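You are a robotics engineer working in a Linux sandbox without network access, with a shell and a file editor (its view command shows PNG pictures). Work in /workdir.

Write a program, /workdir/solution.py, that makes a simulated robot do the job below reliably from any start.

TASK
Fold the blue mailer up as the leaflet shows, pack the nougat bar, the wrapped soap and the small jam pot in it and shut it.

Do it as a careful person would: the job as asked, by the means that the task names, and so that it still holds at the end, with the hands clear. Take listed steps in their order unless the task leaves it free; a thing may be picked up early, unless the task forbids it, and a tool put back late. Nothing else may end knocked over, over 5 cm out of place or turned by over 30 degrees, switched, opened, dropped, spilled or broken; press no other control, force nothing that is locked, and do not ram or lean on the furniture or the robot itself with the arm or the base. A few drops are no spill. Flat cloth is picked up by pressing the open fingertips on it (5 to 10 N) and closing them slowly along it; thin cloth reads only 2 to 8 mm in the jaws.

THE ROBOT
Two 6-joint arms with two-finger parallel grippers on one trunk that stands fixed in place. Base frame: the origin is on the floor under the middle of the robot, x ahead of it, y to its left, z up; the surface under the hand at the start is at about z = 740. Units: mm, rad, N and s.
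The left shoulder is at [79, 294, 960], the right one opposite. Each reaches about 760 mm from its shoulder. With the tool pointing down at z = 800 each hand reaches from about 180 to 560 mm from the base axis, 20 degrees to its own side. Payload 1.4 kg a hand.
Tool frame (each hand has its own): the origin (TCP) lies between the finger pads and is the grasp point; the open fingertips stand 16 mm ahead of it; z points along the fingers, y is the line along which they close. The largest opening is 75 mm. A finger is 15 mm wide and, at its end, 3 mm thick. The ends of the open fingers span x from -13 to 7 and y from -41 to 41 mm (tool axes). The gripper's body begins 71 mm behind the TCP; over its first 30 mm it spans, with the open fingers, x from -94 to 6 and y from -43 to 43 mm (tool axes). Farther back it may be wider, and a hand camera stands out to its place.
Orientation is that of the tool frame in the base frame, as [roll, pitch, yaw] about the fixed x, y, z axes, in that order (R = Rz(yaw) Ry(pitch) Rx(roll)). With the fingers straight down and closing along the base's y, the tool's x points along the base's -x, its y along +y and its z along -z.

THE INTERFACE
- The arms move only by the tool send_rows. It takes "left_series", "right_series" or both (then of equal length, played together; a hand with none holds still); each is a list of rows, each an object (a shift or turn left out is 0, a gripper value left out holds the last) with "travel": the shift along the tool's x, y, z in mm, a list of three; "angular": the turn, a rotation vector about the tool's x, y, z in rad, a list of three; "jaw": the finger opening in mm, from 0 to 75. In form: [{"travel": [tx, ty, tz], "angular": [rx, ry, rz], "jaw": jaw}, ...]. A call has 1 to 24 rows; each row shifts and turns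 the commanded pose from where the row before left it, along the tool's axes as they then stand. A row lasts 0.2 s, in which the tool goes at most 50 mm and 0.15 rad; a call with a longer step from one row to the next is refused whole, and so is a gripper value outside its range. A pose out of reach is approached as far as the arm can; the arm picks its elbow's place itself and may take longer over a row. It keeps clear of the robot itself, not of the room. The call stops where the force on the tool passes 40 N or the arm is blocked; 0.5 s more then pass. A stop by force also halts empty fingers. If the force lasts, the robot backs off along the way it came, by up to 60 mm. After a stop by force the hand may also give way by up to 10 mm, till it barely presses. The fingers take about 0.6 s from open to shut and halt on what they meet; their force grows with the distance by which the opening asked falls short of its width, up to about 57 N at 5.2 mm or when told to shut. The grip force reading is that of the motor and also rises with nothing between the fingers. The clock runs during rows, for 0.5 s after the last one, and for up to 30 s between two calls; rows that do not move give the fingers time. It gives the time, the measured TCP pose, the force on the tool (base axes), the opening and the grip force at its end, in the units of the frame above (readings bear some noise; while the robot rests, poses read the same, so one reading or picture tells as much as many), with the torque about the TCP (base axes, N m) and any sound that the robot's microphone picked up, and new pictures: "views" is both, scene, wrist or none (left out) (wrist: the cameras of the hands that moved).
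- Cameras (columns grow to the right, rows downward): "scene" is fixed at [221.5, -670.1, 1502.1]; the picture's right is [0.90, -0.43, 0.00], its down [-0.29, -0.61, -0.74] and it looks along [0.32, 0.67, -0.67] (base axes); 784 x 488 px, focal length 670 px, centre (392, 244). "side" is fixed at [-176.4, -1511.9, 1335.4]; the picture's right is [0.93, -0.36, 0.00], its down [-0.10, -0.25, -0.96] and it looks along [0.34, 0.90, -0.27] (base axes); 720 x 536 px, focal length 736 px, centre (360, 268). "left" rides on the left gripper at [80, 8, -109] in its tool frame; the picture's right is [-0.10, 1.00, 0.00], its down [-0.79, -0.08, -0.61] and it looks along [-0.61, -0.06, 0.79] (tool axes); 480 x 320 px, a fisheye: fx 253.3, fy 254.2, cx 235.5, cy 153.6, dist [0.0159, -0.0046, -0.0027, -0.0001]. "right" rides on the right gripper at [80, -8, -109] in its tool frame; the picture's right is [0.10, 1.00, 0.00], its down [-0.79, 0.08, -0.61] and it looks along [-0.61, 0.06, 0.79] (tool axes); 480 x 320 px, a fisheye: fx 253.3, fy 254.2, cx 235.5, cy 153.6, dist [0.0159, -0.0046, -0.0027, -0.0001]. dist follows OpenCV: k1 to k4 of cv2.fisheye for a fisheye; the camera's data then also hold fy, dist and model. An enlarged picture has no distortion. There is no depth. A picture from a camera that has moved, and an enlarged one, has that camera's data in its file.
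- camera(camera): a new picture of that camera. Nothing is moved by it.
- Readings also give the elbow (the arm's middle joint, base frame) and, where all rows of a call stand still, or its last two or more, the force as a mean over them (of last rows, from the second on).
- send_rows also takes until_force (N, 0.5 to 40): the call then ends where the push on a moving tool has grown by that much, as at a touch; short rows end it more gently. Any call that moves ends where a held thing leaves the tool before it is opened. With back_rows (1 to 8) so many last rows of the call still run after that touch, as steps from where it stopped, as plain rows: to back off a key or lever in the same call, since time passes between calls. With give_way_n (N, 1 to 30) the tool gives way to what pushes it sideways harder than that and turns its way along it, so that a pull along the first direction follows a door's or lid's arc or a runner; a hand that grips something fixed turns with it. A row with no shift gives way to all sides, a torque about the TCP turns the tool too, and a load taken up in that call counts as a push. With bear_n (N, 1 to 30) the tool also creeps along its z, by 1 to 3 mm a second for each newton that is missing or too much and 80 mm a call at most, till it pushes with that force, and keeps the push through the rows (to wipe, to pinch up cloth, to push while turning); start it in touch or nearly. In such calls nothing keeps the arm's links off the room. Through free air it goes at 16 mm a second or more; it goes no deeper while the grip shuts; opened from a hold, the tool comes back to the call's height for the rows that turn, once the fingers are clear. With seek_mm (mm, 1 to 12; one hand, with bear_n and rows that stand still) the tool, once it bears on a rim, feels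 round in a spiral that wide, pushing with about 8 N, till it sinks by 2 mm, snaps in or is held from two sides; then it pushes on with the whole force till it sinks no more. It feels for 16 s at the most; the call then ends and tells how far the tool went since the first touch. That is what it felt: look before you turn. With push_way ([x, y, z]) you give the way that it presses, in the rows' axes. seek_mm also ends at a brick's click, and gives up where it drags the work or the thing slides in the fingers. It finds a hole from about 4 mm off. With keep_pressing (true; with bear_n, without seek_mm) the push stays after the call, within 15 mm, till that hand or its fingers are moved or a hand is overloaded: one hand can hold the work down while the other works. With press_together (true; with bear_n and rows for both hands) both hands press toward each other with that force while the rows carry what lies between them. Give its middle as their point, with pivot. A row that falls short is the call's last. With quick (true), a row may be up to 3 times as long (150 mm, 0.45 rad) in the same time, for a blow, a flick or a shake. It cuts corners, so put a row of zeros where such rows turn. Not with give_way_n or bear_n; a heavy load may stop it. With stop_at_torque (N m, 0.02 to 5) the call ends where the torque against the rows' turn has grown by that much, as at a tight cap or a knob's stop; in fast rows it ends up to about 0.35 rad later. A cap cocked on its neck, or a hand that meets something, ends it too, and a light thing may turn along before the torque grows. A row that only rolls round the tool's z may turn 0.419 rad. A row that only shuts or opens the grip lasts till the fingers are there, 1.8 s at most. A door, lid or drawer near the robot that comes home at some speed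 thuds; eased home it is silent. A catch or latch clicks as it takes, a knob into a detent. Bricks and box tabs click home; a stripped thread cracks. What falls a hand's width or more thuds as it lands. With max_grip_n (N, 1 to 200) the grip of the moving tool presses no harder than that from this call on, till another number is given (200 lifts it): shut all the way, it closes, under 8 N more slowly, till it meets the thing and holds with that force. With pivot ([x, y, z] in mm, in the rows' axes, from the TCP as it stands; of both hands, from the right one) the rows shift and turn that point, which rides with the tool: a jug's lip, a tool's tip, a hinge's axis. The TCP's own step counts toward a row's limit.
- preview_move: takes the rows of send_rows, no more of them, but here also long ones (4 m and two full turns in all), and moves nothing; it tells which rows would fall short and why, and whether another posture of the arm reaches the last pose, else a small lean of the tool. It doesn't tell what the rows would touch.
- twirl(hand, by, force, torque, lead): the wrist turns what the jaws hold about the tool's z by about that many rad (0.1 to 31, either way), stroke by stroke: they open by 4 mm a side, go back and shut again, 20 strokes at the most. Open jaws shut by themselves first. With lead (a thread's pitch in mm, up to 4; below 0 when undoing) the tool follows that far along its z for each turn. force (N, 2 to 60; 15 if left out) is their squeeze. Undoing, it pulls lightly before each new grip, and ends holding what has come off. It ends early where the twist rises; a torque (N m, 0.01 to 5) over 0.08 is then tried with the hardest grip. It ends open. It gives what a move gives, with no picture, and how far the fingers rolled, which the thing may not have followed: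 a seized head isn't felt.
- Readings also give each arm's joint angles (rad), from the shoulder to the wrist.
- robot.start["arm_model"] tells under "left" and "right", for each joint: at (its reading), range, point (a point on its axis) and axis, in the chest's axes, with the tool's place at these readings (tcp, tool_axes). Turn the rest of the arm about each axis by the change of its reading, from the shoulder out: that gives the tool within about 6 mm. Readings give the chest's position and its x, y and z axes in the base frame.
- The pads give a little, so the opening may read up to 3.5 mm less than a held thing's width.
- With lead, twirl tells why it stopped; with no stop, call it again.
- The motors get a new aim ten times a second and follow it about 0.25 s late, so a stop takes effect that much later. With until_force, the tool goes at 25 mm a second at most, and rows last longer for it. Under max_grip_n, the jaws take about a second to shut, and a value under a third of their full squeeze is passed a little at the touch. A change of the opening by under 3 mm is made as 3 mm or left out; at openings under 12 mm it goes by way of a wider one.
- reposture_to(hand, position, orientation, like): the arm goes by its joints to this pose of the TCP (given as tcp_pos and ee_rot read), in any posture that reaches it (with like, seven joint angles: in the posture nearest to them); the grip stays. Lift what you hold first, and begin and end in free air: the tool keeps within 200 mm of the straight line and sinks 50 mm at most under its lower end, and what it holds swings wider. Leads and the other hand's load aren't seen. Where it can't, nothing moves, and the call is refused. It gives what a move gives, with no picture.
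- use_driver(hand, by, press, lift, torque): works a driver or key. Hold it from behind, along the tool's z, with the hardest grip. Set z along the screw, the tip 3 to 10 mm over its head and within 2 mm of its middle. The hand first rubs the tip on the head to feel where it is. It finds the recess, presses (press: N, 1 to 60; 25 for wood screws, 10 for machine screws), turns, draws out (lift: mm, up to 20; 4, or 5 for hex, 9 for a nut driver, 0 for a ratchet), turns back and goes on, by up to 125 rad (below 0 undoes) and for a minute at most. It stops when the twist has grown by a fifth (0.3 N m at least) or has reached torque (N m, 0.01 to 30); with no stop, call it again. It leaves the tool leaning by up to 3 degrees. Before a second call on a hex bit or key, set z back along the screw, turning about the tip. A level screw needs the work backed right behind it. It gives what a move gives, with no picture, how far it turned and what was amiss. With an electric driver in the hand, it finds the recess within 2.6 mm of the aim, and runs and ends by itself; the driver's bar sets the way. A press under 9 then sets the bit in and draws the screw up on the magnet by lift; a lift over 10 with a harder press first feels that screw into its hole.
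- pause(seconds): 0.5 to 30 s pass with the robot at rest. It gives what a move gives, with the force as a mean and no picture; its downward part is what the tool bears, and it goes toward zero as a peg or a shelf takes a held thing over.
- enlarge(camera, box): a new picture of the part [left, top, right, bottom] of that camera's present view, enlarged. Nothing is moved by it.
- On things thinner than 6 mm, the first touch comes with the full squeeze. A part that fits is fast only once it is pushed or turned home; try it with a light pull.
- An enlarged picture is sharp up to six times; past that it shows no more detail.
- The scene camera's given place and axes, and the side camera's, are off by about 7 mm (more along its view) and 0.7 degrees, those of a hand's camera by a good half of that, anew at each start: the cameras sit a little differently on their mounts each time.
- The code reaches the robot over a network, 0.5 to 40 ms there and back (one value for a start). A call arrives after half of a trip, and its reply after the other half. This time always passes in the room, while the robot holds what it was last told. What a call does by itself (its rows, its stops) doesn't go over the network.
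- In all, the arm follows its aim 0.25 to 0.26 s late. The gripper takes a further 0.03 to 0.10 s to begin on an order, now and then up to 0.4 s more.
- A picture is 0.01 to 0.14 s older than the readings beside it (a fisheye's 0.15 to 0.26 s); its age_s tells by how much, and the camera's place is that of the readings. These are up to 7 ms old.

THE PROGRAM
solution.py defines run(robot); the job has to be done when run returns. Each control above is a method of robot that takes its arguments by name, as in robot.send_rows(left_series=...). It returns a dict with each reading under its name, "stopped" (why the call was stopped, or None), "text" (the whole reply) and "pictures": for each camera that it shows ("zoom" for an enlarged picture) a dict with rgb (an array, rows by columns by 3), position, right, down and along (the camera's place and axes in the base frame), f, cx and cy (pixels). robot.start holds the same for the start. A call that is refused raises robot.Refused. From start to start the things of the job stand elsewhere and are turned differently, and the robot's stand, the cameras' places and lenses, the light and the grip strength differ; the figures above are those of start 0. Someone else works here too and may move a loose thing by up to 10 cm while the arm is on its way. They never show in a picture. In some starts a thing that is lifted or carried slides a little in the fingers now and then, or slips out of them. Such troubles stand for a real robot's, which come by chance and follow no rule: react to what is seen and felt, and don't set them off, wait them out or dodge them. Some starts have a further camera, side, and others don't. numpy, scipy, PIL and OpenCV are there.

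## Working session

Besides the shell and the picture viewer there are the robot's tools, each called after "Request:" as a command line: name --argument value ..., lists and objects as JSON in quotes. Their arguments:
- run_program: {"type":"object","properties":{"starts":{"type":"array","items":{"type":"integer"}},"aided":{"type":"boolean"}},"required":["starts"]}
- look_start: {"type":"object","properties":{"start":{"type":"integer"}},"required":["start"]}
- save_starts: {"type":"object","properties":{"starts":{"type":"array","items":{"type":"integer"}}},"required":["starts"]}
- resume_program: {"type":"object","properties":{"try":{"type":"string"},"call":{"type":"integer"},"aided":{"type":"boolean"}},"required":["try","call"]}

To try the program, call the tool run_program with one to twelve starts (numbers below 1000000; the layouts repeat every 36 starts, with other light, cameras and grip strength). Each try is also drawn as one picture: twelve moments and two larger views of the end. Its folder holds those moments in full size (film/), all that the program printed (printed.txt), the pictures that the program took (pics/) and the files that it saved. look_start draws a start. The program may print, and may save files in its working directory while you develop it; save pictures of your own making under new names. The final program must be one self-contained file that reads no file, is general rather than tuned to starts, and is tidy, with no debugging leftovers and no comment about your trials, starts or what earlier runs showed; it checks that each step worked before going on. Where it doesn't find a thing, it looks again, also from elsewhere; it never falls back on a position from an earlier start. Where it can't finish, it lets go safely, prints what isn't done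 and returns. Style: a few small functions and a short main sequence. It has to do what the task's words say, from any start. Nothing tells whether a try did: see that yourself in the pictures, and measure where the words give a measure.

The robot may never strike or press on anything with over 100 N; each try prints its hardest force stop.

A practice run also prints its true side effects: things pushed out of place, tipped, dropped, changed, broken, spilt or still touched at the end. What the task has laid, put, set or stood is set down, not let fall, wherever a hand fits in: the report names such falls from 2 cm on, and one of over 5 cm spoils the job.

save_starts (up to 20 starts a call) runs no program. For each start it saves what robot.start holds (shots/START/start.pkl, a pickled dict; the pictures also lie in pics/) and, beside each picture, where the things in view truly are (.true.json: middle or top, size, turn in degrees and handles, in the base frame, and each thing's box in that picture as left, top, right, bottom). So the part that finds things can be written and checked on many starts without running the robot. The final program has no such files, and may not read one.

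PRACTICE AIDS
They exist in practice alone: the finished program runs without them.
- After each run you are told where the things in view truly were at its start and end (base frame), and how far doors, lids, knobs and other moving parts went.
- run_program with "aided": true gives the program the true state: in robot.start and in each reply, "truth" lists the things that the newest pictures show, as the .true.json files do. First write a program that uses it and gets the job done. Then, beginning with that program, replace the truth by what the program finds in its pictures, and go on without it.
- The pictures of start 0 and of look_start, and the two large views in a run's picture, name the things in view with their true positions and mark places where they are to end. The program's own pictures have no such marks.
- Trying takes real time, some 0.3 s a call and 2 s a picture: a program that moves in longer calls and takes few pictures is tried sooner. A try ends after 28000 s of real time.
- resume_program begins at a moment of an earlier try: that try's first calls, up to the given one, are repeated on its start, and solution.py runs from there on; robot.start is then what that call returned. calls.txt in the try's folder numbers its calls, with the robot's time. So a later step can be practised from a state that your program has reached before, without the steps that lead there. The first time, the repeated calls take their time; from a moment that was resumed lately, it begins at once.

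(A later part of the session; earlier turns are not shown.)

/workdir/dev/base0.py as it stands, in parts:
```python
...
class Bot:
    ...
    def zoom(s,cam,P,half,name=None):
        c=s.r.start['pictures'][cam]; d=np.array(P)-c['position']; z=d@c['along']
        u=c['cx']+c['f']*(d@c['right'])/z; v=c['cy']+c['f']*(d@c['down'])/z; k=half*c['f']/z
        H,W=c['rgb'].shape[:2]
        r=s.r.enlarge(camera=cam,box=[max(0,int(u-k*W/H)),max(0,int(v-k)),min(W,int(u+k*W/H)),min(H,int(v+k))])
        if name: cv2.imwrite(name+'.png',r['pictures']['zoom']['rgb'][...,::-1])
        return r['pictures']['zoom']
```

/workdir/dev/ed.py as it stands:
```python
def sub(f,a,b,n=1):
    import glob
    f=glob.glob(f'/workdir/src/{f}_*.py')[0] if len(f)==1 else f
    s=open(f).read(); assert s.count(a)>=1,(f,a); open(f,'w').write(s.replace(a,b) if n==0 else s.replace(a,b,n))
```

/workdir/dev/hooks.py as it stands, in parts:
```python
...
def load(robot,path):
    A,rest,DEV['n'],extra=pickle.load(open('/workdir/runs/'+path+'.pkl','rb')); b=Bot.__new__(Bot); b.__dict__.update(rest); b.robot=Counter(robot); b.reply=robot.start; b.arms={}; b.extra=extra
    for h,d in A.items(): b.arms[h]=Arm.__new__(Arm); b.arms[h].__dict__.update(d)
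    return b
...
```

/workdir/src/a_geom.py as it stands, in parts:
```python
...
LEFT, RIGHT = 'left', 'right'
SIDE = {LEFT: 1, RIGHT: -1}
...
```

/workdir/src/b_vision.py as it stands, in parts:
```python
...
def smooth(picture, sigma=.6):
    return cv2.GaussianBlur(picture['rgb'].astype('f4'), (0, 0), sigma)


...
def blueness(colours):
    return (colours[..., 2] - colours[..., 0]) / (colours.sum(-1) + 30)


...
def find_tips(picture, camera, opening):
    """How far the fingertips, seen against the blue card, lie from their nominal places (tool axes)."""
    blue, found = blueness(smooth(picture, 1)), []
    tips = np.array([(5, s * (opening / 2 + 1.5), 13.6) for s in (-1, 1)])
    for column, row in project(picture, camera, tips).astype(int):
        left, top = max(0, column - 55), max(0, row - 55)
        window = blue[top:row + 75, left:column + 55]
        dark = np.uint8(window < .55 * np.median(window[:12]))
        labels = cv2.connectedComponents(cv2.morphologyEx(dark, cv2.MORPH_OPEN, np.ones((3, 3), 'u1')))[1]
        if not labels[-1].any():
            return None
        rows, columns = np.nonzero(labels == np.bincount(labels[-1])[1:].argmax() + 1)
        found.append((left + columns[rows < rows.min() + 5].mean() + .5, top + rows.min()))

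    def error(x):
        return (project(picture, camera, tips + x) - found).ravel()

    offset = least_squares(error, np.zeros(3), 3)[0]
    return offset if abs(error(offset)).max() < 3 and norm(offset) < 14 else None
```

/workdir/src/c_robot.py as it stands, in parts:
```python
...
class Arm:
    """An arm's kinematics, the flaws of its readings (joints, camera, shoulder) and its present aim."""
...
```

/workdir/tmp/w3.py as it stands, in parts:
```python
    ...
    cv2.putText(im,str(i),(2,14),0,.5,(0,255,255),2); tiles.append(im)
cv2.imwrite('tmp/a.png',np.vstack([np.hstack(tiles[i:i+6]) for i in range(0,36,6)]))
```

```bash
cd /workdir; cat src/e_pack.py src/f_close.py src/g_main.py; cat dev/hooks.py dev/mk.sh dev/lg.sh dev/ed.py dev/dry.py
```

```text
# ---------------------------------------------------------------- the goods

Good = namedtuple('Good', 'name length width height tint depth grip_height grip_force slot')
GOODS = (Good('nougat bar', 85, 30, 17, vec(-.10, -.30), 17, 7, 5.5, 2),
         Good('soap', 58, 40, 20, vec(-.31, -.04), 20, 11.5, 14, 47),
         Good('jam pot', 45, 45, 30, vec(-.06, .22), 6, 15, 14, -45.5))
WOOD = vec(.25, .44)
HANDY_SPOT = vec(405, 25, TABLE)


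def footprint(good):
    if good.length == good.width:
        return np.array([rot(Z, angle) @ U for angle in range(0, 360, 15)]) * good.width / 2
    return np.array([(x * good.length / 2, y * good.width / 2, 0) for x, y in ((1, 1), (-1, 1), (-1, -1), (1, -1))])


def match_good(sight, good, middle, reach, cell, yaws):
    """The score and pose of the best match near middle: the good's tint within its outline, bare wood around."""
    picture, camera = sight
    half, count = int(70 / cell), int(reach / cell)
    colours, seen = plan_view(picture, camera, middle[:2] - cell * (half + count), (2 * (half + count) + 1,) * 2, cell,
                              good.height)
    tint = -np.diff(np.log(colours + 6))
    wood = seen & (norm(tint - WOOD, axis=-1) < .2)
    if wood.mean() < .1:
        return 0, None
    tint -= np.median(tint[wood], 0)
    share = tint @ good.tint / (good.tint @ good.tint)
    alike = np.float32(seen * np.clip(share, 0, 1) * (norm(tint - share[..., None] * good.tint, axis=-1) < .14))
    bare = np.float32(seen & (norm(tint, axis=-1) < .1))
    eye, matches = camera[:3, 3] - (*middle[:2], TABLE + good.height), []
    for yaw in yaws if good.length > good.width else yaws[:1]:
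        top = footprint(good) @ rot(Z, yaw).T
        outline = np.r_[top, top + (eye - top) * good.depth / (eye[2] + good.depth)][:, :2]
        shape = np.zeros((2 * half + 1,) * 2, 'f4')
        cv2.fillConvexPoly(shape, cv2.convexHull(np.int32((outline / cell + half) * 16)), 1, shift=4)
        ring = cv2.dilate(shape, np.ones((int(8 / cell) * 2 + 1,) * 2, 'u1')) - shape
        scores = (cv2.matchTemplate(alike, shape / shape.sum() - ring / ring.sum(), cv2.TM_CCORR)
                  * (.4 + .6 * cv2.matchTemplate(bare, ring / ring.sum(), cv2.TM_CCORR)))
        _, score, _, place = cv2.minMaxLoc(scores)
        matches.append((score, *(middle[:2] + cell * (vec(*place) - count)), yaw))
    score, x, y, yaw = max(matches)
    return score, pose(rot(Z, yaw), (x, y, TABLE))


def find_good(sight, good, middles):
    """The score and pose of the good within some 60 mm of any of these places."""
    score, place = max((match_good(sight, good, middle, 60, 3, np.arange(0, 180, 10)) for middle in middles),
                       key=lambda match: match[0])
    if score > 0:
        score, place = match_good(sight, good, place[:3, 3], 14, 1, heading(place[:, 0]) + np.arange(-12, 12.1, 1.5))
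    return score, place


def around(middle, along, across):
    return [middle + (x, y, 0) for x in along for y in across]


def survey_goods(bot, goods, turn):
    """Looks over the table from several places; gives the pose of each good that was found."""
    best = {good.name: (.35, None) for good in goods}
    for x, y, azimuth, lean in (270, 200, -20, 0), (400, 200, -60, 5), (490, 90, -10, 15), (380, 20, -80, 10):
        bot.go(LEFT, tool_at(leaning(azimuth + turn, lean), (x, y, TABLE + 200)), jaw=75, max_grip_n=200)
        sight = bot.photograph(LEFT)
        for good in goods:
            match = find_good(sight, good, around(vec(200, -130, TABLE), range(0, 601, 100), range(0, 501, 100)))
            best[good.name] = max(best[good.name], match, key=lambda match: match[0])
        if min(score for score, _ in best.values()) > .55:
            break
    return {name: place for name, (_, place) in best.items() if place is not None}


def hand_is_clear(bot, goal, others):
    """Whether the open hand keeps off the tray and the other goods at that pose."""
    hull = apply(inv(bot.box) @ goal, [(x, y, z) for x, z in ((-100, -55), (10, -55), (55, -90), (100, -110))
                                       for y in (-45, 45)])
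    tips = apply(goal, [(x, y, 10) for x in (-18, 12) for y in (-36, 36)])
    return (not np.all(abs(hull[:, :2]) < (70, 140), 1).any()
            and not any(np.all(abs(apply(inv(place), tips)[:, :2]) < (good.length / 2, good.width / 2), 1).any()
                        for good, place in others))


def hover_over(goal):
    return up(45) @ goal @ up(-30)


def plan_grasp(bot, good, place, others):
    """A grasp from which the good can be set into its slot: the poses for taking and for leaving it."""
    arm, middle = bot.arms[LEFT], place[:3, 3]
    bearing = arm.bearing(middle)
    turns = (0, -30, 30, -60, 60, -90) if good.length == good.width else [(heading(place[:, 0]) - bearing + 90) % 180 - 90]
    for lean in 32, 27, 37, 22:
        u = 1.6 * (lean - 32)
        ahead = np.clip(5 - u, -(good.length - good.width) / 2, (good.length - good.width) / 2)
        for turn in turns:
            take = pose(rot(Z, bearing + turn), middle) @ tool_at(leaning(0, lean), (-ahead, 0, good.grip_height))
            if arm.ease([hover_over(take), take]) > .1 and hand_is_clear(bot, take, others):
                return take, tool_at(leaning(0, lean), (u, good.slot, good.grip_height + CARD / 2 + .5))


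def plan_drag(bot, good, place):
    """Poses for the shut fingers on the good's top, here and at a spot where it is easy to take."""
    arm, middle = bot.arms[LEFT], place[:3, 3]
    room = vec(good.length / 2 - 13, good.width / 2 - 9, 0)
    nearer = place[:3, :3] @ np.clip(apply(inv(place), arm.points[0]), -room, room)
    plans = []
    for part, turn, lean in ((0, 0, 25), (0, 0, 38), (0, 0, 46), (0, 0, 10), (0, -45, 10), (.5, 0, 46), (1, 0, 46),
                             (1, 0, 50), (1, 0, 54)):
        top = nearer * part + good.height * Z
        plans.append([tool_at(leaning(arm.bearing(spot) + turn, tilt), spot + top, (5, 0, 16))
                      for spot, tilt in ((middle, lean), (HANDY_SPOT, min(lean, 38)))])
    return max(plans, key=lambda plan: min(.12, arm.ease([hover_over(plan[0]), *plan])))


def see_again(bot, good, place):
    """The good's pose from a close look, or None if it is gone."""
    score, place = find_good(bot.photograph(LEFT), good, around(place[:3, 3], (0, -70, 70), (0, -70, 70)))
    return place if score > .42 else None


def stayed(before, after):
    return abs(after[:2, 3] - before[:2, 3]).max() < 12 and abs(after[:, 0] @ before[:, 1]) < sin(10)


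def drag(bot, start, end):
    """Slides a good over the table with the fingertips on its top."""
    bot.go(LEFT, up(15) @ start @ up(-8), up(6) @ start, jaw=0)
    bot.go(LEFT, start, step=2, push=-3.5 * Z)
    bot.go(LEFT, end, step=12, turn=3, push=-3.5 * Z)
    bot.go(LEFT, up(60) @ end, step=20)


def pack(bot, good, take, leave):
    """Takes the good, carries it low to the tray and sets it down in its slot; tells whether it got there."""
    def holding():
        return bot.opening(LEFT) > 12

    beside = shift(-30, 175 - good.slot) @ leave
    bot.go(LEFT, up(25) @ take @ up(-10), take, jaw=min(75, good.width + 22), step=15)
    bot.go(LEFT, *[up(k / 10) @ take for k in range(7)], jaw=0, max_grip_n=good.grip_force)
    for goal, step in (up(28) @ take @ up(-10), 10), (bot.box @ up(36) @ beside, 25), (bot.box @ up(80) @ beside, 25):
        bot.go(LEFT, goal, step=step, turn=6)
        if not holding():
            return False
    bot.look(LEFT, {'lid': 2})
    bot.move(LEFT, shift(-8, 0, 80) @ leave, step=20)
    held = holding()
    bot.move(LEFT, up(8) @ leave, step=12)
    bot.move(LEFT, leave, leave, step=3)
    bot.move(LEFT, leave, leave, leave, up(10) @ leave, jaw=bot.opening(LEFT) + 7, step=5)
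    bot.move(LEFT, up(60) @ leave, shift(-20, 0, 100) @ leave, up(120) @ beside, step=25)
    return held


def pack_goods(bot):
    """Packs the goods, those first that can be taken as they lie."""
    left, places = list(GOODS), {}
    release_side(bot, LEFT)
    for attempt in range(16):
        if any(good.name not in places for good in left):
            places.update(survey_goods(bot, [good for good in left if good.name not in places], attempt % 3 * 12))
        known = sorted(((good, places[good.name]) for good in left if good.name in places),
                       key=lambda pair: norm(pair[1][:3, 3] - bot.arms[LEFT].points[0]))
        if not known:
            continue

        def grasp_of(good, place):
            return plan_grasp(bot, good, place, [pair for pair in known if pair[0] is not good])

        good, place = next((pair for pair in known if grasp_of(*pair)), known[0])
        grasp = grasp_of(good, place)
        bot.go(LEFT, hover_over((grasp or plan_drag(bot, good, place))[0]), jaw=75, max_grip_n=200)
        del places[good.name]
        now = see_again(bot, good, place)
        if now is not None and not stayed(place, now):
            places[good.name] = now
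        elif now is not None and grasp:
            if pack(bot, good, *(grasp_of(good, now) or grasp)):
                left = [other for other in left if other is not good]
        elif now is not None:
            drag(bot, *plan_drag(bot, good, now))
        if not left:
            return
    raise Stuck('not packed: ' + ', '.join(good.name for good in left))


# ---------------------------------------------------------------- the lid

def wing_path(side):
    """One finger backs the lid while the other sweeps the wing round; gives poses and openings."""
    pitch, height = (15, 35) if side > 0 else (35, 45)
    lid, axes = panel('lid', back=90), rot(Z, -side * pitch) @ facing(-side * V, -U)
    way = ((-22, 150, 30), (-14, 114, 30), (10, 114, 36), (26, 104, 46), (33, 86, 52), (31, 68, 48), (21, 55, 36),
           (10, 49, 20), (4, 48, 9))
    return ([lid @ tool_at(axes, (117.7 + height, side * v, off), fingertip(np.sign(axes[2, 1]), width))
             for off, v, width in way], [width for *_, width in way])


def squeeze_wing(bot, hand):
    path, widths = wing_path(SIDE[hand])
    bot.move(hand, shift(-20, SIDE[hand] * 40, 50) @ path[0], jaw=widths[0])
    bot.look(hand, {'lid': 2})
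    bot.move(hand, path[0])
    bot.move(hand, *path[1:], jaw=widths[1:], step=15)
    if not 4.3 < shut(bot, hand) < 9:
        raise Stuck(f'the {hand} wing was not folded')
    bot.folds[hand + ' wing'] = 172


def leave_wing(bot, hand):
    path, widths = wing_path(SIDE[hand])
    bot.move(hand, *path[-2:3:-1], shift(0, SIDE[hand] * 45) @ path[4], shift(0, SIDE[hand] * 70, 70) @ path[4],
             jaw=widths[-2:3:-1] + [widths[4]] * 2)
    bot.folds[hand + ' wing'] = 97


def on_tuck(lid, tuck, along, slant, width=None):
    """The near fingertip on the tuck flap and, unless the width is given, the far one on the lid."""
    frames = panel_frames({'back': 90, 'lid': lid, 'tuck': tuck})
    touch = apply(inv(frames['lid']) @ frames['tuck'], (227.5 + along, -20, -CARD / 2))
    width = width or (touch[2] + CARD / 2) / cos(slant)
    return frames['lid'] @ tool_at(rot(V, slant) @ facing(-U, -V), touch, fingertip(1, width)), width


def on_lid(lid, along, slant, width):
    return panel('lid', back=90, lid=lid) @ tool_at(rot(V, slant) @ facing(-U, -V), (117.7 + along, -20, -CARD / 2),
                                                    fingertip(-1, width))


def fold_tuck(bot):
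    """While the left hand holds the lid, the right pushes the tuck flap over and keeps it between its fingers."""
    start = on_tuck(0, -20, 40, -15, 46)[0]
    bot.move(RIGHT, shift(0, -110) @ start, start, jaw=46)
    for way, towards, force in ((((0, 43, -15), (20, 43, -15), (40, 43, -15)), 25, 7),
                                (((55, 43, -12), (70, 42, -10)), 60, 7), (((85, 39, -7), (100, 35, -3)), 90, 7)):
        bot.move(RIGHT, *[on_tuck(0, *stage, 46)[0] for stage in way], step=10,
                 push=-force * vec(cos(towards), 0, sin(towards)))
    held, width = on_tuck(0, 118, 33, 0)
    bot.move(RIGHT, on_tuck(0, 110, 34, 0, 38)[0], held, jaw=(38, width), push=-5 * Z)


def lower_lid(bot):
    """Brings the lid down with the tuck flap bent in, lets the flap go inside the front wall and presses home."""
    for way, push in ((((12, 10, 34), (25, 24, 36), (40, 39, 36)), -5 * Z), (((52, 40, 36), (59, 40, 36), (65, 40, 36)), (1, 0, -5))):
        poses, widths = zip(*[on_tuck(lid, 120, along, slant) for lid, slant, along in way])
        bot.move(RIGHT, *poses, jaw=widths, step=10, push=push, max_grip_n=10)
    way = (68, 55, 52), (74, 66, 62), (82, 75, 70), (90, 85, 70)
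    bot.move(RIGHT, *[on_lid(lid, 65, slant, width) for lid, slant, width in way], jaw=[w for *_, w in way], step=6,
             push=-7 * Z, max_grip_n=200)
    bot.move(RIGHT, up(90) @ on_lid(90, 65, 85, 70), step=15)
    bot.folds.update({'lid': 90, 'tuck': 90})


def shut_mailer(bot):
    """Steps 6 and 7 of the leaflet."""
    bot.park(LEFT)
    bot.move(RIGHT, shift(-20, -20) @ astride(-1, 130), jaw=26)
    bot.look(RIGHT, {'lid': 2})
    hold_side(bot, RIGHT)
    carry(bot, RIGHT, on_table(bot.box[0, 3], -80, 0))
    squeeze_wing(bot, LEFT)
    release_side(bot, RIGHT)
    bot.go(LEFT, push=-8 * Z)
    squeeze_wing(bot, RIGHT)
    leave_wing(bot, RIGHT)
    fold_tuck(bot)
    leave_wing(bot, LEFT)
    lower_lid(bot)


# ---------------------------------------------------------------- the job

def let_go(bot):
    """Opens both hands where they are, draws them out along the fingers and parks them."""
    for hand, arm in bot.arms.items():
        with suppress(Blocked):
            bot.go(hand, arm.goal, up(1) @ arm.goal, up(2) @ arm.goal, up(40) @ arm.goal @ up(-40),
                   jaw=min(75, bot.opening(hand) + 16), max_grip_n=200)
    for hand, arm in bot.arms.items():
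        with suppress(Blocked):
            bot.go(hand, shift(0, 30 * SIDE[hand], max(0, TABLE + 170 - arm.goal[2, 3])) @ arm.goal)
            bot.park(hand)


def run(robot):
    bot = Bot(robot)
    steps = [(calibrate, 'finding the mailer'), (fold_tray, 'folding it'), (pack_goods, 'packing the goods'),
             (shut_mailer, 'shutting the lid')]
    try:
        while steps:
            steps[0][0](bot)
            steps.pop(0)
        print('The mailer is folded, packed and shut.')
    except (Stuck, robot.Refused) as trouble:
        print(f'Stopped: {trouble}. Not done:', ', '.join(name for _, name in steps))
    let_go(bot)

# ======================= dev hooks
import pickle,sys,traceback
np.set_printoptions(precision=1,suppress=True,linewidth=200)
LOG=open('log.txt','w'); DEV={'n':0,'k':0,'truth':{}}
def log(*a): print(*a,file=LOG,flush=True)
def _short(n): return ''.join(w[0] for w in n.split()[2:])
def truth(r):
    for t in r.get('truth',[]): DEV['truth'][t['name']]=t
    T=r.get('truth',[])
    return ' '.join(f"{_short(t['name'])}={t['now']:.0f}" for t in T if 'now' in t and abs(t['now'])>3.5 and not 87.5<t['now']<92)+' '+' '.join(f"[{t['centre'][0]:.0f},{t['centre'][1]:.0f},{t['centre'][2]-741:.0f}] y{(t['yaw']+270)%360-180:.0f} t{t['tilt']}" for t in T if t['name']=='blue mailer')
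class Counter:
    def __init__(s,r): s.r=r; s.start=r.start; s.Refused=r.Refused
    def __getattr__(s,k):
        def f(**kw):
            DEV['n']+=1; r=getattr(s.r,k)(**kw); DEV['last']=r
            if k=='send_rows':
                x=[l for l in r['text'].split('\n') if any(w in l for w in('heard','stopped','out of reach'))]
                if x: log('   TEXT',DEV['n'],' | '.join(x)[:150])
            return r
        return f
def _caller():
    f=sys._getframe(2)
    while f.f_code.co_name in('move','go','park','shut','<listcomp>'): f=f.f_back
    return f.f_code.co_name
_go=Bot.go
def go(s,h,*g,**k):
    try: _go(s,h,*g,**k)
    finally:
        Bi=inv(s.box); G=s.arms[h].goal; r=s.reply; I=lambda v:','.join(f'{x:.0f}' for x in v)
        log(DEV['n'],h[0],f"{r['clock']:.0f}",_caller(),'to',I(apply(Bi@G,TIP)),'e',I(Bi[:3,:3]@(apply(s.measured(h),TIP)-apply(G,TIP))),'F',I(Bi[:3,:3]@r[h+'_contact_force']),'w',r[h+'_grip_width'],'|',truth(r))
Bot.go=go
_photo=Bot.photograph
def photograph(s,h): DEV['pic']=_photo(s,h); return DEV['pic']
Bot.photograph=photograph
def overlay(pic,view,folds,k=2):
    im=cv2.resize(pic['rgb'][...,::-1],None,fx=k,fy=k,interpolation=cv2.INTER_CUBIC); im=np.uint8(255*(im/255)**.75)
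    P,seen=visible_edges(pic,view,folds)
    for u,v in project(pic,view,on_panels(folds,EDGE_PANEL[seen],P[seen]))*k: cv2.circle(im,(int(u),int(v)),1,(0,255,0),-1)
    return im
_fit=fit_mailer
def fit_mailer(*a,**k):
    r=_fit(*a,**k); DEV.setdefault('fits',[]).append(r[0]); return r
_look=Bot.look
def look(s,h,loose={},*a,**k):
    box,folds=s.box,dict(s.folds); DEV['fits']=[]; ok=_look(s,h,loose,*a,**k); pic,cam=DEV['pic']; DEV['k']+=1; T=DEV['last'].get('truth',[])
    cv2.imwrite(f"s{DEV['k']:03d}.png",overlay(pic,inv(s.box)@cam,s.folds)); pickle.dump((pic,cam,box,folds,loose,a,k,T),open(f"look{DEV['k']:03d}.pkl",'wb'))
    tr={t['name'][12:].replace(' wall','').replace('lid wing','wing').replace(' flap',''):t['now'] for t in T if 'now' in t}
    log('  LOOK',DEV['k'],h[0],_caller(),f"n={max(DEV['fits'])}/{visible_edges(pic,inv(s.box)@cam,s.folds)[1].sum()}",'d',twist(inv(box)@s.box).round(0),f'box {s.box[0,3]:.0f},{s.box[1,3]:.0f},{heading(s.box[:,0]):.1f}',' '.join(f"{_short('a b '+n)}={s.folds.get(n,0):.1f}({tr.get(n,'?')})" for n in loose),'|',truth(DEV['last']).split('[')[-1] if T else '')
    return ok
Bot.look=look
_solve=solve_flaws
def solve_flaws(b,sights): r=_solve(b,sights); log('  cal',len(sights),round(r,1)); return r
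def save(b,name,**extra):
    pickle.dump(({h:a.__dict__ for h,a in b.arms.items()},{k:v for k,v in b.__dict__.items() if k not in('robot','reply','arms')},DEV['n'],extra),open(name+'.pkl','wb')); log('SAVED',name,'at call',DEV['n'])
def load(robot,path):
    A,rest,DEV['n'],extra=pickle.load(open('/workdir/runs/'+path+'.pkl','rb')); b=Bot.__new__(Bot); b.__dict__.update(rest); b.robot=Counter(robot); b.reply=robot.start; b.arms={}; b.extra=extra
    for h,d in A.items(): b.arms[h]=Arm.__new__(Arm); b.arms[h].__dict__.update(d)
    return b
def snap(b,cam='side',half=170,at=(0,0,60)):
    cams=DEV.setdefault('cams',{})
    if cam not in cams:
        try: cams[cam]=b.robot.camera(camera=cam)['pictures'][cam]
        except Exception: DEV['n']-=1; return snap(b,'scene',half,at)
    c=cams[cam]; P=apply(b.box,at); u,v=project(c,camera_pose(c),P); k=half*c['f']/norm(P-c['position']); H,W=c['rgb'].shape[:2]
    r=b.robot.enlarge(camera=cam,box=[max(0,int(u-k*W/H)),max(0,int(v-k)),min(W,int(u+k*W/H)),min(H,int(v+k))])
    DEV['k']+=1; cv2.imwrite(f"s{DEV['k']:03d}.png",r['pictures']['zoom']['rgb'][...,::-1]); log('   SNAP',DEV['k'],truth(r))
def _stage(name):
    f=globals()[name]
    def g(b,*a,**k):
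        save(b,'_'.join([name]+[x for x in a if isinstance(x,str)]).replace(' ','_')+(a[0].name[:4] if a and isinstance(a[0],Good) else ''),args=[tuple(x) if isinstance(x,Good) else x for x in a])
        try: return f(b,*a,**k)
        except Exception as e:
            if not getattr(e,'seen',0): e.seen=1; log('FAIL',repr(e) if isinstance(e,Stuck) else traceback.format_exc())
            raise
    globals()[name]=g
for _n in('take_front_wall','crease_walls','lay_down','fold_ears','press_ears','pinch_ears','raise_side','lock_side','pack_goods','pack','shut_mailer','fold_tuck','lower_lid'):
    if _n in globals(): _stage(_n)
def _things(): return ' '.join(f"{t['name'].split()[-1]}[{t['centre'][0]:.0f},{t['centre'][1]:.0f},{t['centre'][2]-740:.0f}]y{t.get('yaw',0):.0f}t{t.get('tilt',0)}" for t in DEV['last'].get('truth',[]) if t['name'] in('nougat bar','wrapped soap','small jam pot'))
_fg=find_good
def find_good(sight,good,middles):
    r=_fg(sight,good,middles); log('  GOOD',good.name,f'{r[0]:.2f}',None if r[1] is None else (r[1][:2,3].round(0),round(heading(r[1][:,0]))),'|',_things()); return r
_let_go=let_go
def let_go(b):
    log('END',_things()); snap(b,'scene',190); snap(b); _let_go(b)
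_run=run
def whole(robot):
    try: _run(Counter(robot))
    except Exception: log('CRASH',traceback.format_exc())
cd /workdir; cat src/[a-g]_*.py dev/hooks.py - > solution.py
# usage: lg.sh [grep-regex] [ids|-] [ncols] [run]
cd /workdir; d=$(ls -dt runs/${4:-*}* | head -1); echo $d; tr -s ' ' < $d/log.txt | sed -E 's/\[ /[/g; s/\. / /g; s/-0([, ])/0\1/g' | grep -E "${1:-.}" | cut -c1-200; [ "${2:--}" != 0 ] && python3 dev/sheet.py $d ${2:--} ${3:-4}
def sub(f,a,b,n=1):
    import glob
    f=glob.glob(f'/workdir/src/{f}_*.py')[0] if len(f)==1 else f
    s=open(f).read(); assert s.count(a)>=1,(f,a); open(f,'w').write(s.replace(a,b) if n==0 else s.replace(a,b,n))
import pickle,sys,glob
for f in sorted(glob.glob('/workdir/src/[a-g]_*.py')): exec(open(f).read())
np.set_printoptions(precision=1,suppress=True,linewidth=200)
class Fake:
    def pause(s,**k): pass
    def __init__(s,i): s.start=pickle.load(open(f'/workdir/shots/{i}/start.pkl','rb'))
GRID=np.array([(u,v,0.) for u in np.arange(-117,283,7) for v in np.arange(-221,222,7)]); _o=[];_p=[]
for i,(n,(*_,o)) in enumerate(PANELS.items()): m=inside(o,GRID); _p+=list(GRID[m])+[(*c,0) for c in o]; _o+=[i]*(m.sum()+len(o))
_o=np.array(_o);_p=np.array(_p); OWN=[list(PANELS)[i] for i in _o]
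def cloud(f): return on_panels(f,_o,_p)
def boxd(P,lo,hi): return norm(np.maximum(0,np.maximum(vec(*lo)-P,P-vec(*hi))),axis=1)
def hand_dist(P):
    cyl=np.hypot(np.maximum(0,np.hypot(P[:,0]+44,P[:,1])-32),np.maximum(0,np.maximum(-250-P[:,2],P[:,2]+85)))
    return np.min([boxd(P,(-100,-45,-85),(10,45,-52)),cyl,boxd(P,(0,-20,-128),(100,20,-98))],0)
NEAR={}
def near(lim=12): return [(k,v) for k,v in NEAR.items() if v[0]<lim]
WORST={}; ROWS=[0]
def send(self,hand,ticks,options,again=2):
    arm=self.arms[hand]; q=getattr(arm,'fq',arm.rest); f=sys._getframe(2); f=f.f_back if f.f_code.co_name=='move' else f; key=(f.f_code.co_name,f.f_lineno,hand[0])
    for T,w in ticks:
        q,e=arm.inverse(T,q); m=abs(q[:,None]-arm.limits).min(1); room=min(apply(T,(0,0,-240))[0]-125,(T@arm.mount)[0,3]-170)
        WORST[key]=min(WORST.get(key,(9,)),(round(m.min()-e/50,2),f'q{m.argmin()+1}'),(round(room/150,2),'body'))
        G=arm.true_tool(q); P=apply(inv(G)@self.box,cloud(self.folds)); d=hand_dist(P)
        k=d.argmin(); NEAR[key]=min(NEAR.get(key,(999,)),(round(d[k]),OWN[k]))
    arm.fq=q; arm.sent=T; self.reply={**self.reply,hand+'_joint angles':np.insert(q,2,0)}; ROWS[0]+=len(ticks)*.2+.7; self.clicks+=1
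class Any(float):
    __lt__=__gt__=lambda a,b:True
Bot.send=send; Bot.opening=lambda s,h:Any(68); Bot.measured=lambda s,h:s.arms[h].goal
def look(s,h,loose={},**k):
    for n in loose: s.folds.setdefault(n,0)
    return True
Bot.look=look
LAY=pickle.load(open('/workdir/tmp/lay2.pkl','rb'))
def fresh(i):
    b=Bot(Fake(i)); m=LAY[i]['blue mailer']; b.box=on_table(*m[0][:2],m[1]+90); WORST.clear(); NEAR.clear(); ROWS[0]=0; b.park(LEFT); b.park(RIGHT); return b
def bad(lim=.12): return [(k,v) for k,v in WORST.items() if v[0]<lim]
```

```bash
cd /workdir; cat tmp/l1.py; python3 tmp/l1.py; echo; cat tmp/d2.py; cat tmp/c1.py; nproc
```

```text
exec(open('/workdir/dev/dry.py').read())
for i in range(36):
    L=LAY[i]; m=L['blue mailer']
    print(i,np.round(m[0][:2]).astype(int),int(m[1]+90),*[f"{n.split()[-1][:3]} {L[n][0][0]:.0f},{L[n][0][1]:.0f} r{norm(vec(*L[n][0][:2])-(60,300)):.0f} t{(L[n][1]-heading(vec(*L[n][0][:2])-(60,300))+90)%180-90:.0f} |" for n in('nougat bar','wrapped soap','small jam pot')])
0 [ 346 -114] -19 bar 480,195 r433 t-4 | soa 369,214 r321 t-70 | pot 298,192 r261 t-28 |
1 [ 357 -116] 0 bar 606,113 r577 t-58 | soa 484,109 r465 t1 | pot 332,160 r306 t-70 |
2 [ 333 -110] 1 bar 518,203 r468 t-59 | soa 417,172 r379 t2 | pot 238,189 r210 t73 |
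3 [ 326 -225] 9 bar 386,136 r365 t-55 | soa 327,90 r340 t-47 | pot 241,167 r225 t-66 |
4 [ 441 -288] -25 bar 515,36 r526 t16 | soa 416,-19 r478 t59 | pot 340,20 r396 t-31 |
5 [ 448 -145] 14 bar 642,175 r595 t-16 | soa 467,172 r427 t-72 | pot 606,101 r581 t-70 |
6 [ 442 -148] -7 bar 647,109 r617 t43 | soa 545,145 r509 t-6 | pot 462,127 r438 t-29 |
7 [ 463 -234] -8 bar 375,46 r405 t54 | soa 508,44 r516 t-36 | pot 357,123 r346 t42 |
8 [ 456 -181] -5 bar 486,140 r455 t-43 | soa 684,50 r672 t-22 | pot 680,146 r639 t50 |
9 [ 318 -105] -38 bar 407,189 r364 t-38 | soa 219,210 r183 t56 | pot 326,184 r290 t-57 |
10 [ 474 -308] -27 bar 711,-30 r730 t-53 | soa 497,14 r522 t-81 | pot 417,-14 r475 t-10 |
11 [ 442 -174] -11 bar 494,120 r470 t90 | soa 675,66 r658 t-63 | pot 560,26 r570 t32 |
12 [ 382 -133] 5 bar 709,197 r657 t32 | soa 549,117 r522 t-30 | pot 385,209 r337 t-54 |
13 [ 434 -195] -11 bar 609,118 r578 t5 | soa 506,79 r498 t-76 | pot 393,58 r412 t-41 |
14 [340 -13] 5 bar 656,179 r608 t-13 | soa 426,208 r377 t-82 | pot 552,200 r502 t-63 |
15 [ 395 -182] -15 bar 430,151 r399 t56 | soa 596,156 r555 t34 | pot 519,116 r495 t-52 |
16 [425 -99] -29 bar 448,190 r403 t22 | soa 566,181 r520 t23 | pot 300,142 r287 t15 |
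17 [ 449 -270] -27 bar 525,37 r534 t-21 | soa 680,-16 r696 t81 | pot 420,53 r437 t2 |
18 [ 336 -187] 20 bar 547,151 r509 t36 | soa 360,107 r357 t22 | pot 275,160 r257 t-26 |
19 [ 381 -303] 19 bar 452,-13 r502 t-52 | soa 354,19 r407 t77 | pot 553,20 r567 t30 |
20 [ 453 -168] 16 bar 361,110 r356 t4 | soa 556,84 r541 t61 | pot 401,185 r360 t-82 |
21 [ 482 -168] 31 bar 624,104 r597 t28 | soa 482,64 r484 t-59 | pot 396,137 r373 t1 |
22 [ 390 -164] 33 bar 546,125 r517 t-38 | soa 418,125 r398 t48 | pot 300,171 r272 t-87 |
23 [476 -27] -33 bar 618,273 r559 t-70 | soa 621,179 r574 t81 | pot 426,239 r371 t39 |
24 [ 468 -321] 19 bar 713,8 r715 t-44 | soa 512,6 r539 t67 | pot 486,124 r461 t-41 |
25 [378 -53] 18 bar 436,246 r380 t43 | soa 343,228 r292 t16 | pot 263,235 r213 t-69 |
26 [ 363 -165] 0 bar 685,118 r651 t15 | soa 355,151 r330 t10 | pot 492,150 r457 t-43 |
27 [ 424 -146] 50 bar 572,187 r524 t-20 | soa 340,123 r331 t41 | pot 447,122 r426 t31 |
28 [ 446 -189] 17 bar 519,48 r524 t-46 | soa 701,28 r696 t-33 | pot 445,53 r457 t35 |
29 [ 480 -230] 7 bar 700,3 r706 t26 | soa 390,33 r424 t9 | pot 517,113 r494 t-6 |
30 [ 416 -180] 18 bar 581,104 r557 t-36 | soa 493,86 r483 t41 | pot 389,103 r383 t-43 |
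31 [ 470 -162] 25 bar 624,239 r567 t-2 | soa 580,126 r548 t-39 | pot 476,186 r431 t20 |
32 [ 352 -162] -12 bar 567,146 r530 t-33 | soa 366,173 r331 t71 | pot 274,244 r221 t63 |
33 [ 352 -233] -22 bar 465,32 r486 t53 | soa 586,8 r602 t74 | pot 321,22 r381 t78 |
34 [ 350 -266] 13 bar 335,14 r397 t42 | soa 580,0 r600 t-52 | pot 492,96 r478 t-22 |
35 [ 425 -181] -11 bar 761,147 r718 t-51 | soa 453,91 r445 t46 | pot 591,83 r574 t20 |

exec(open('/workdir/dev/dry.py').read())
b=fresh(1); b.folds={'front':87}; b.move(RIGHT,front_grip(88,42)); grip=(42,-25); x=395
crease_walls(b,grip); lay_down(b,grip,on_table(x,-280,-12)); fold_ears(b,LEFT); press_ears(b); fold_ears(b,RIGHT); pinch_ears(b)
raise_side(b, LEFT, on_table(x - 10, -175, -25)); lock_side(b, LEFT); hold_side(b, LEFT); release_side(b, RIGHT)
raise_side(b, RIGHT, on_table(x + 5, -175, -10)); lock_side(b, RIGHT); b.move(RIGHT, shift(-30, -120) @ astride(-1, 160)); b.park(RIGHT); carry(b, LEFT, on_table(x, -185, -40)); release_side(b,LEFT)
shut_mailer(b)
for x in bad(): print(x)
for x in near(): print(x)
import pickle,glob,numpy as np,sys
np.set_printoptions(precision=1,suppress=True,linewidth=200)
for f in sorted(glob.glob(f'runs/{sys.argv[1]}*/take_front_wall.pkl')):
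    A,rest,n,_=pickle.load(open(f,'rb')); print(f[5:17],n,[A[h]['tip_offset'] for h in A],rest['box'][:2,3])
2
```

```bash
cd /workdir; ls runs | tail -20; ls runs/062_start24 runs/062_start24/pics | head -80; python3 tmp/c1.py 062; cat runs/062_start24/pics/*zoom*.json | head -40
```

```text
048_start1
049_start1
050_start1
051_start1
052_start1
053_start1
054_start1
055_start1
056_start1
057_start1
058_start1
059_start1
060_start1
061_start10
062_start0
062_start10
062_start14
062_start24
062_start27
062_start9
runs/062_start24:
calls.txt
film
film.png
log.txt
look001.pkl
look002.pkl
look003.pkl
look004.pkl
pics
printed.txt
s001.png
s002.png
s003.png
s004.png
s005.png
s006.png
solution.py
take_front_wall.pkl

runs/062_start24/pics:
000_left.json
000_left.png
000_right.json
000_right.png
000_scene.json
000_scene.png
000_side.json
000_side.png
002_left.json
002_left.png
004_right.json
004_right.png
009_right.json
009_right.png
013_right.json
013_right.png
016_right.json
016_right.png
020_right.json
020_right.png
024_right.json
024_right.png
027_right.json
027_right.png
031_right.json
031_right.png
034_zoom.json
034_zoom.png
038_zoom.json
038_zoom.png
041_zoom.json
041_zoom.png
046_left.json
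046_left.png
050_left.json
050_left.png
053_left.json
053_left.png
057_left.json
057_left.png
061_left.json
061_left.png
064_left.json
064_left.png
068_left.json
068_left.png
071_zoom.json
071_zoom.png
082_right.json
082_right.png
091_right.json
091_right.png
100_right.json
100_right.png
109_right.json
109_right.png
115_scene.json
115_scene.png
116_zoom.json
062_start0/t 57 [array([5.3, 2.7, 1.5]), array([-2. ,  0.1,  5.8])] [ 354.5 -112.9]
062_start10/ 52 [array([-0.5,  2.8,  0.5]), array([-0.1, -3. ,  3.5])] [ 488.7 -313.4]
062_start14/ 55 [array([-3.7,  6.7, -0.2]), array([ 3.4,  0.3, -2.8])] [339.8 -11.8]
062_start24/ 61 [array([ 6.7,  0.4, -2.5]), array([ 6.4, -4.5, -6.4])] [ 464.1 -323.8]
062_start27/ 55 [array([-0.9, -2.3,  3.1]), array([ 2.8, -3.9, -2. ])] [ 426.2 -147.5]
062_start9/t 52 [array([-4.4, -4.5,  6. ]), array([5.2, 3.4, 0.3])] [ 311.1 -106.8]
{"position": [365.6, -353.9, 916.1], "right": [0.0041, 0.9995, 0.0311], "down": [0.7999, -0.0219, 0.5997], "along": [0.6, 0.0224, -0.7997], "f": 634.3, "cx": 226.8, "cy": 303.3, "age_s": 0.254}{"position": [370.8, -354.1, 906.9], "right": [0.0026, 0.9995, 0.0308], "down": [0.7994, -0.0207, 0.6004], "along": [0.6007, 0.023, -0.7991], "f": 634.3, "cx": 226.8, "cy": 303.3, "age_s": 0.242}{"position": [359.7, -353.5, 924.5], "right": [0.0033, 0.9995, 0.0307], "down": [0.7993, -0.0211, 0.6006], "along": [0.6009, 0.0226, -0.799], "f": 634.3, "cx": 226.8, "cy": 303.3, "age_s": 0.24}{"position": [332.2, -101.8, 867.3], "right": [0.8706, 0.4915, 0.0222], "down": [0.1305, -0.2743, 0.9527], "along": [0.4744, -0.8266, -0.3029], "f": 634.3, "cx": 226.8, "cy": 303.3, "age_s": 0.198}{"position": [140.7, 476.0, 1610.1], "right": [-0.893, -0.4501, 0.0], "down": [-0.3646, 0.7234, -0.5864], "along": [0.2639, -0.5236, -0.81], "f": 1518.2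, "cx": 299.5, "cy": 538.4, "age_s": 0.051}{"position": [-263.7, -966.2, 1308.8], "right": [0.752, -0.6592, 0.0], "down": [-0.2481, -0.283, -0.9265], "along": [0.6107, 0.6967, -0.3763], "f": 1726.9, "cx": 161.8, "cy": 96.8, "age_s": 0.083}
```

```bash
cd /workdir; cat > tmp/z1.py <<'E'
import glob,cv2,numpy as np,json,sys
ims=[]
for d in sorted(glob.glob(f'runs/{sys.argv[1]}*')):
    for f in sorted(glob.glob(d+'/pics/*zoom.png')):
        n=int(f.split('/')[-1][:3])
        if n>90: continue
        im=cv2.imread(f); im=np.uint8(255*(im/255)**.7); im=cv2.resize(im,(380,int(380*im.shape[0]/im.shape[1])))
        cv2.putText(im,d[14:]+' '+str(n),(5,15),0,.5,(255,255,255),1); ims.append(im)
h=max(i.shape[0] for i in ims); ims=[np.pad(i,((0,h-i.shape[0]),(0,0),(0,0))) for i in ims]
while len(ims)%4: ims.append(ims[0]*0)
cv2.imwrite('tmp/a.png',np.vstack([np.hstack(ims[i:i+4]) for i in range(0,len(ims),4)]))
E
python3 tmp/z1.py 062
```

```text
(no output)
```

View /workdir/tmp/a.png

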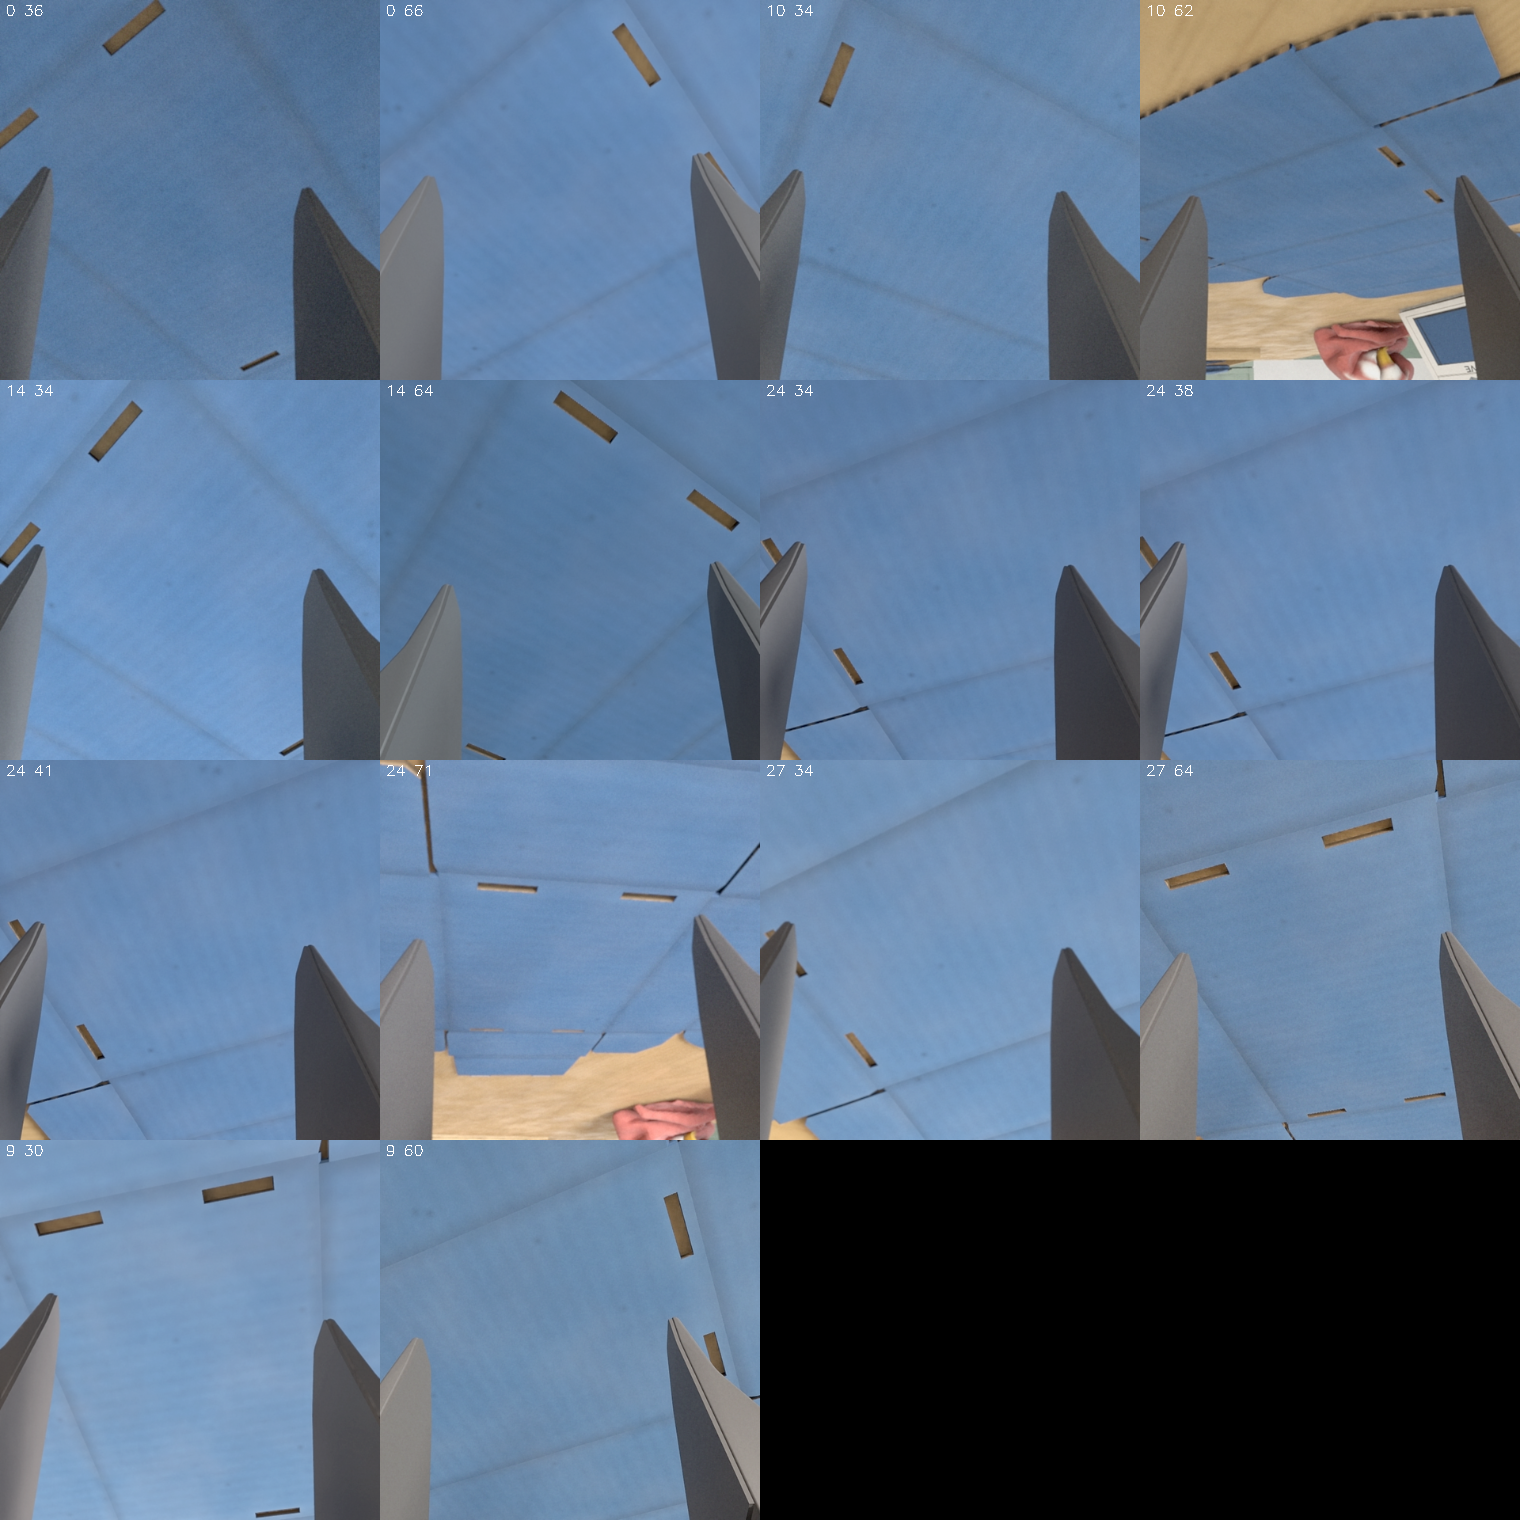

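```bash
cd /workdir; cat > tmp/e.py <<'E'
exec(open('dev/ed.py').read())
sub('b',"""        dark = np.uint8(window < .55 * np.median(window[:12]))
        labels = cv2.connectedComponents(cv2.morphologyEx(dark, cv2.MORPH_OPEN, np.ones((3, 3), 'u1')))[1]
""","""        brown = cv2.dilate(np.uint8(window < -.14), np.ones((5, 5), 'u1'))
        grey = np.uint8((window < .55 * np.median(window[:12])) & (brown == 0))
        labels = cv2.connectedComponents(cv2.morphologyEx(grey, cv2.MORPH_OPEN, np.ones((4, 4), 'u1'), anchor=None))[1]
""".replace(", anchor=None","").replace("(4, 4)","(3, 3)"))
E
python3 tmp/e.py; cat > tmp/z2.py <<'E'
exec(open('/workdir/dev/dry.py').read())
import json,os
for d in sorted(glob.glob(f'runs/{sys.argv[1]}*')):
    st={h:json.load(open(d+f'/pics/000_{h}.json')) for h in SIDE}
    for f in sorted(glob.glob(d+'/pics/*zoom.png')):
        n=int(f.split('/')[-1][:3])
        if n>90: continue
        p=json.load(open(f[:-3]+'json')); p['rgb']=cv2.imread(f)[...,::-1]
        h=RIGHT if n<45 else LEFT
        mount=Arm(pickle.load(open('shots/0/start.pkl','rb')),h).mount
        b=blueness(smooth(p,1))
        print(d[5:],n,h,find_tips(p,mount,74.9),'bg',np.median(b).round(2),'finger',np.percentile(b[-60:,:30],[10,90]).round(2).tolist(),np.percentile(b[-60:,-30:],[10,90]).round(2).tolist(),'min',b.min().round(2))
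E
python3 tmp/z2.py 062
```

```text
062_start0 36 right [-1.4  0.2  5.6] bg 0.23 finger [0.04, 0.06] [0.01, 0.07] min -0.2
062_start0 66 left [4.7 1.9 2.4] bg 0.23 finger [0.03, 0.03] [0.05, 0.06] min -0.21
062_start10 34 right [-1.3 -1.8  3.2] bg 0.22 finger [0.02, 0.06] [-0.02, 0.03] min -0.2
062_start10 62 left [-1.5  2.1  0.8] bg 0.2 finger [-0.02, -0.01] [-0.06, -0.04] min -0.42
062_start14 34 right [ 3.7  0.3 -2.9] bg 0.24 finger [0.05, 0.05] [0.06, 0.08] min -0.18
062_start14 64 left [-3.7  5.9 -0.4] bg 0.24 finger [0.02, 0.03] [0.06, 0.08] min -0.22
062_start24 34 right [ 1.9 -0.6  1.8] bg 0.22 finger [0.03, 0.06] [0.01, 0.03] min -0.24
062_start24 38 right [ 2.  -0.6  1.8] bg 0.22 finger [0.03, 0.06] [0.02, 0.04] min -0.24
062_start24 41 right [ 2.  -0.6  1.7] bg 0.22 finger [0.03, 0.06] [-0.01, 0.02] min -0.24
062_start24 71 left [ 6.4  0.4 -2. ] bg 0.2 finger [-0.01, -0.0] [-0.07, -0.05] min -0.42
062_start27 34 right [ 3.7 -2.8 -2.1] bg 0.19 finger [-0.21, 0.18] [-0.05, -0.02] min -0.24
062_start27 64 left [-1.5 -1.7  3.6] bg 0.18 finger [-0.03, -0.02] [-0.05, -0.02] min -0.28
062_start9 30 right [ 5.8  3.4 -0.1] bg 0.18 finger [-0.01, 0.01] [0.01, 0.03] min -0.21
062_start9 60 left [-4.6 -4.9  6. ] bg 0.19 finger [-0.02, -0.02] [-0.05, 0.0] min -0.22
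```

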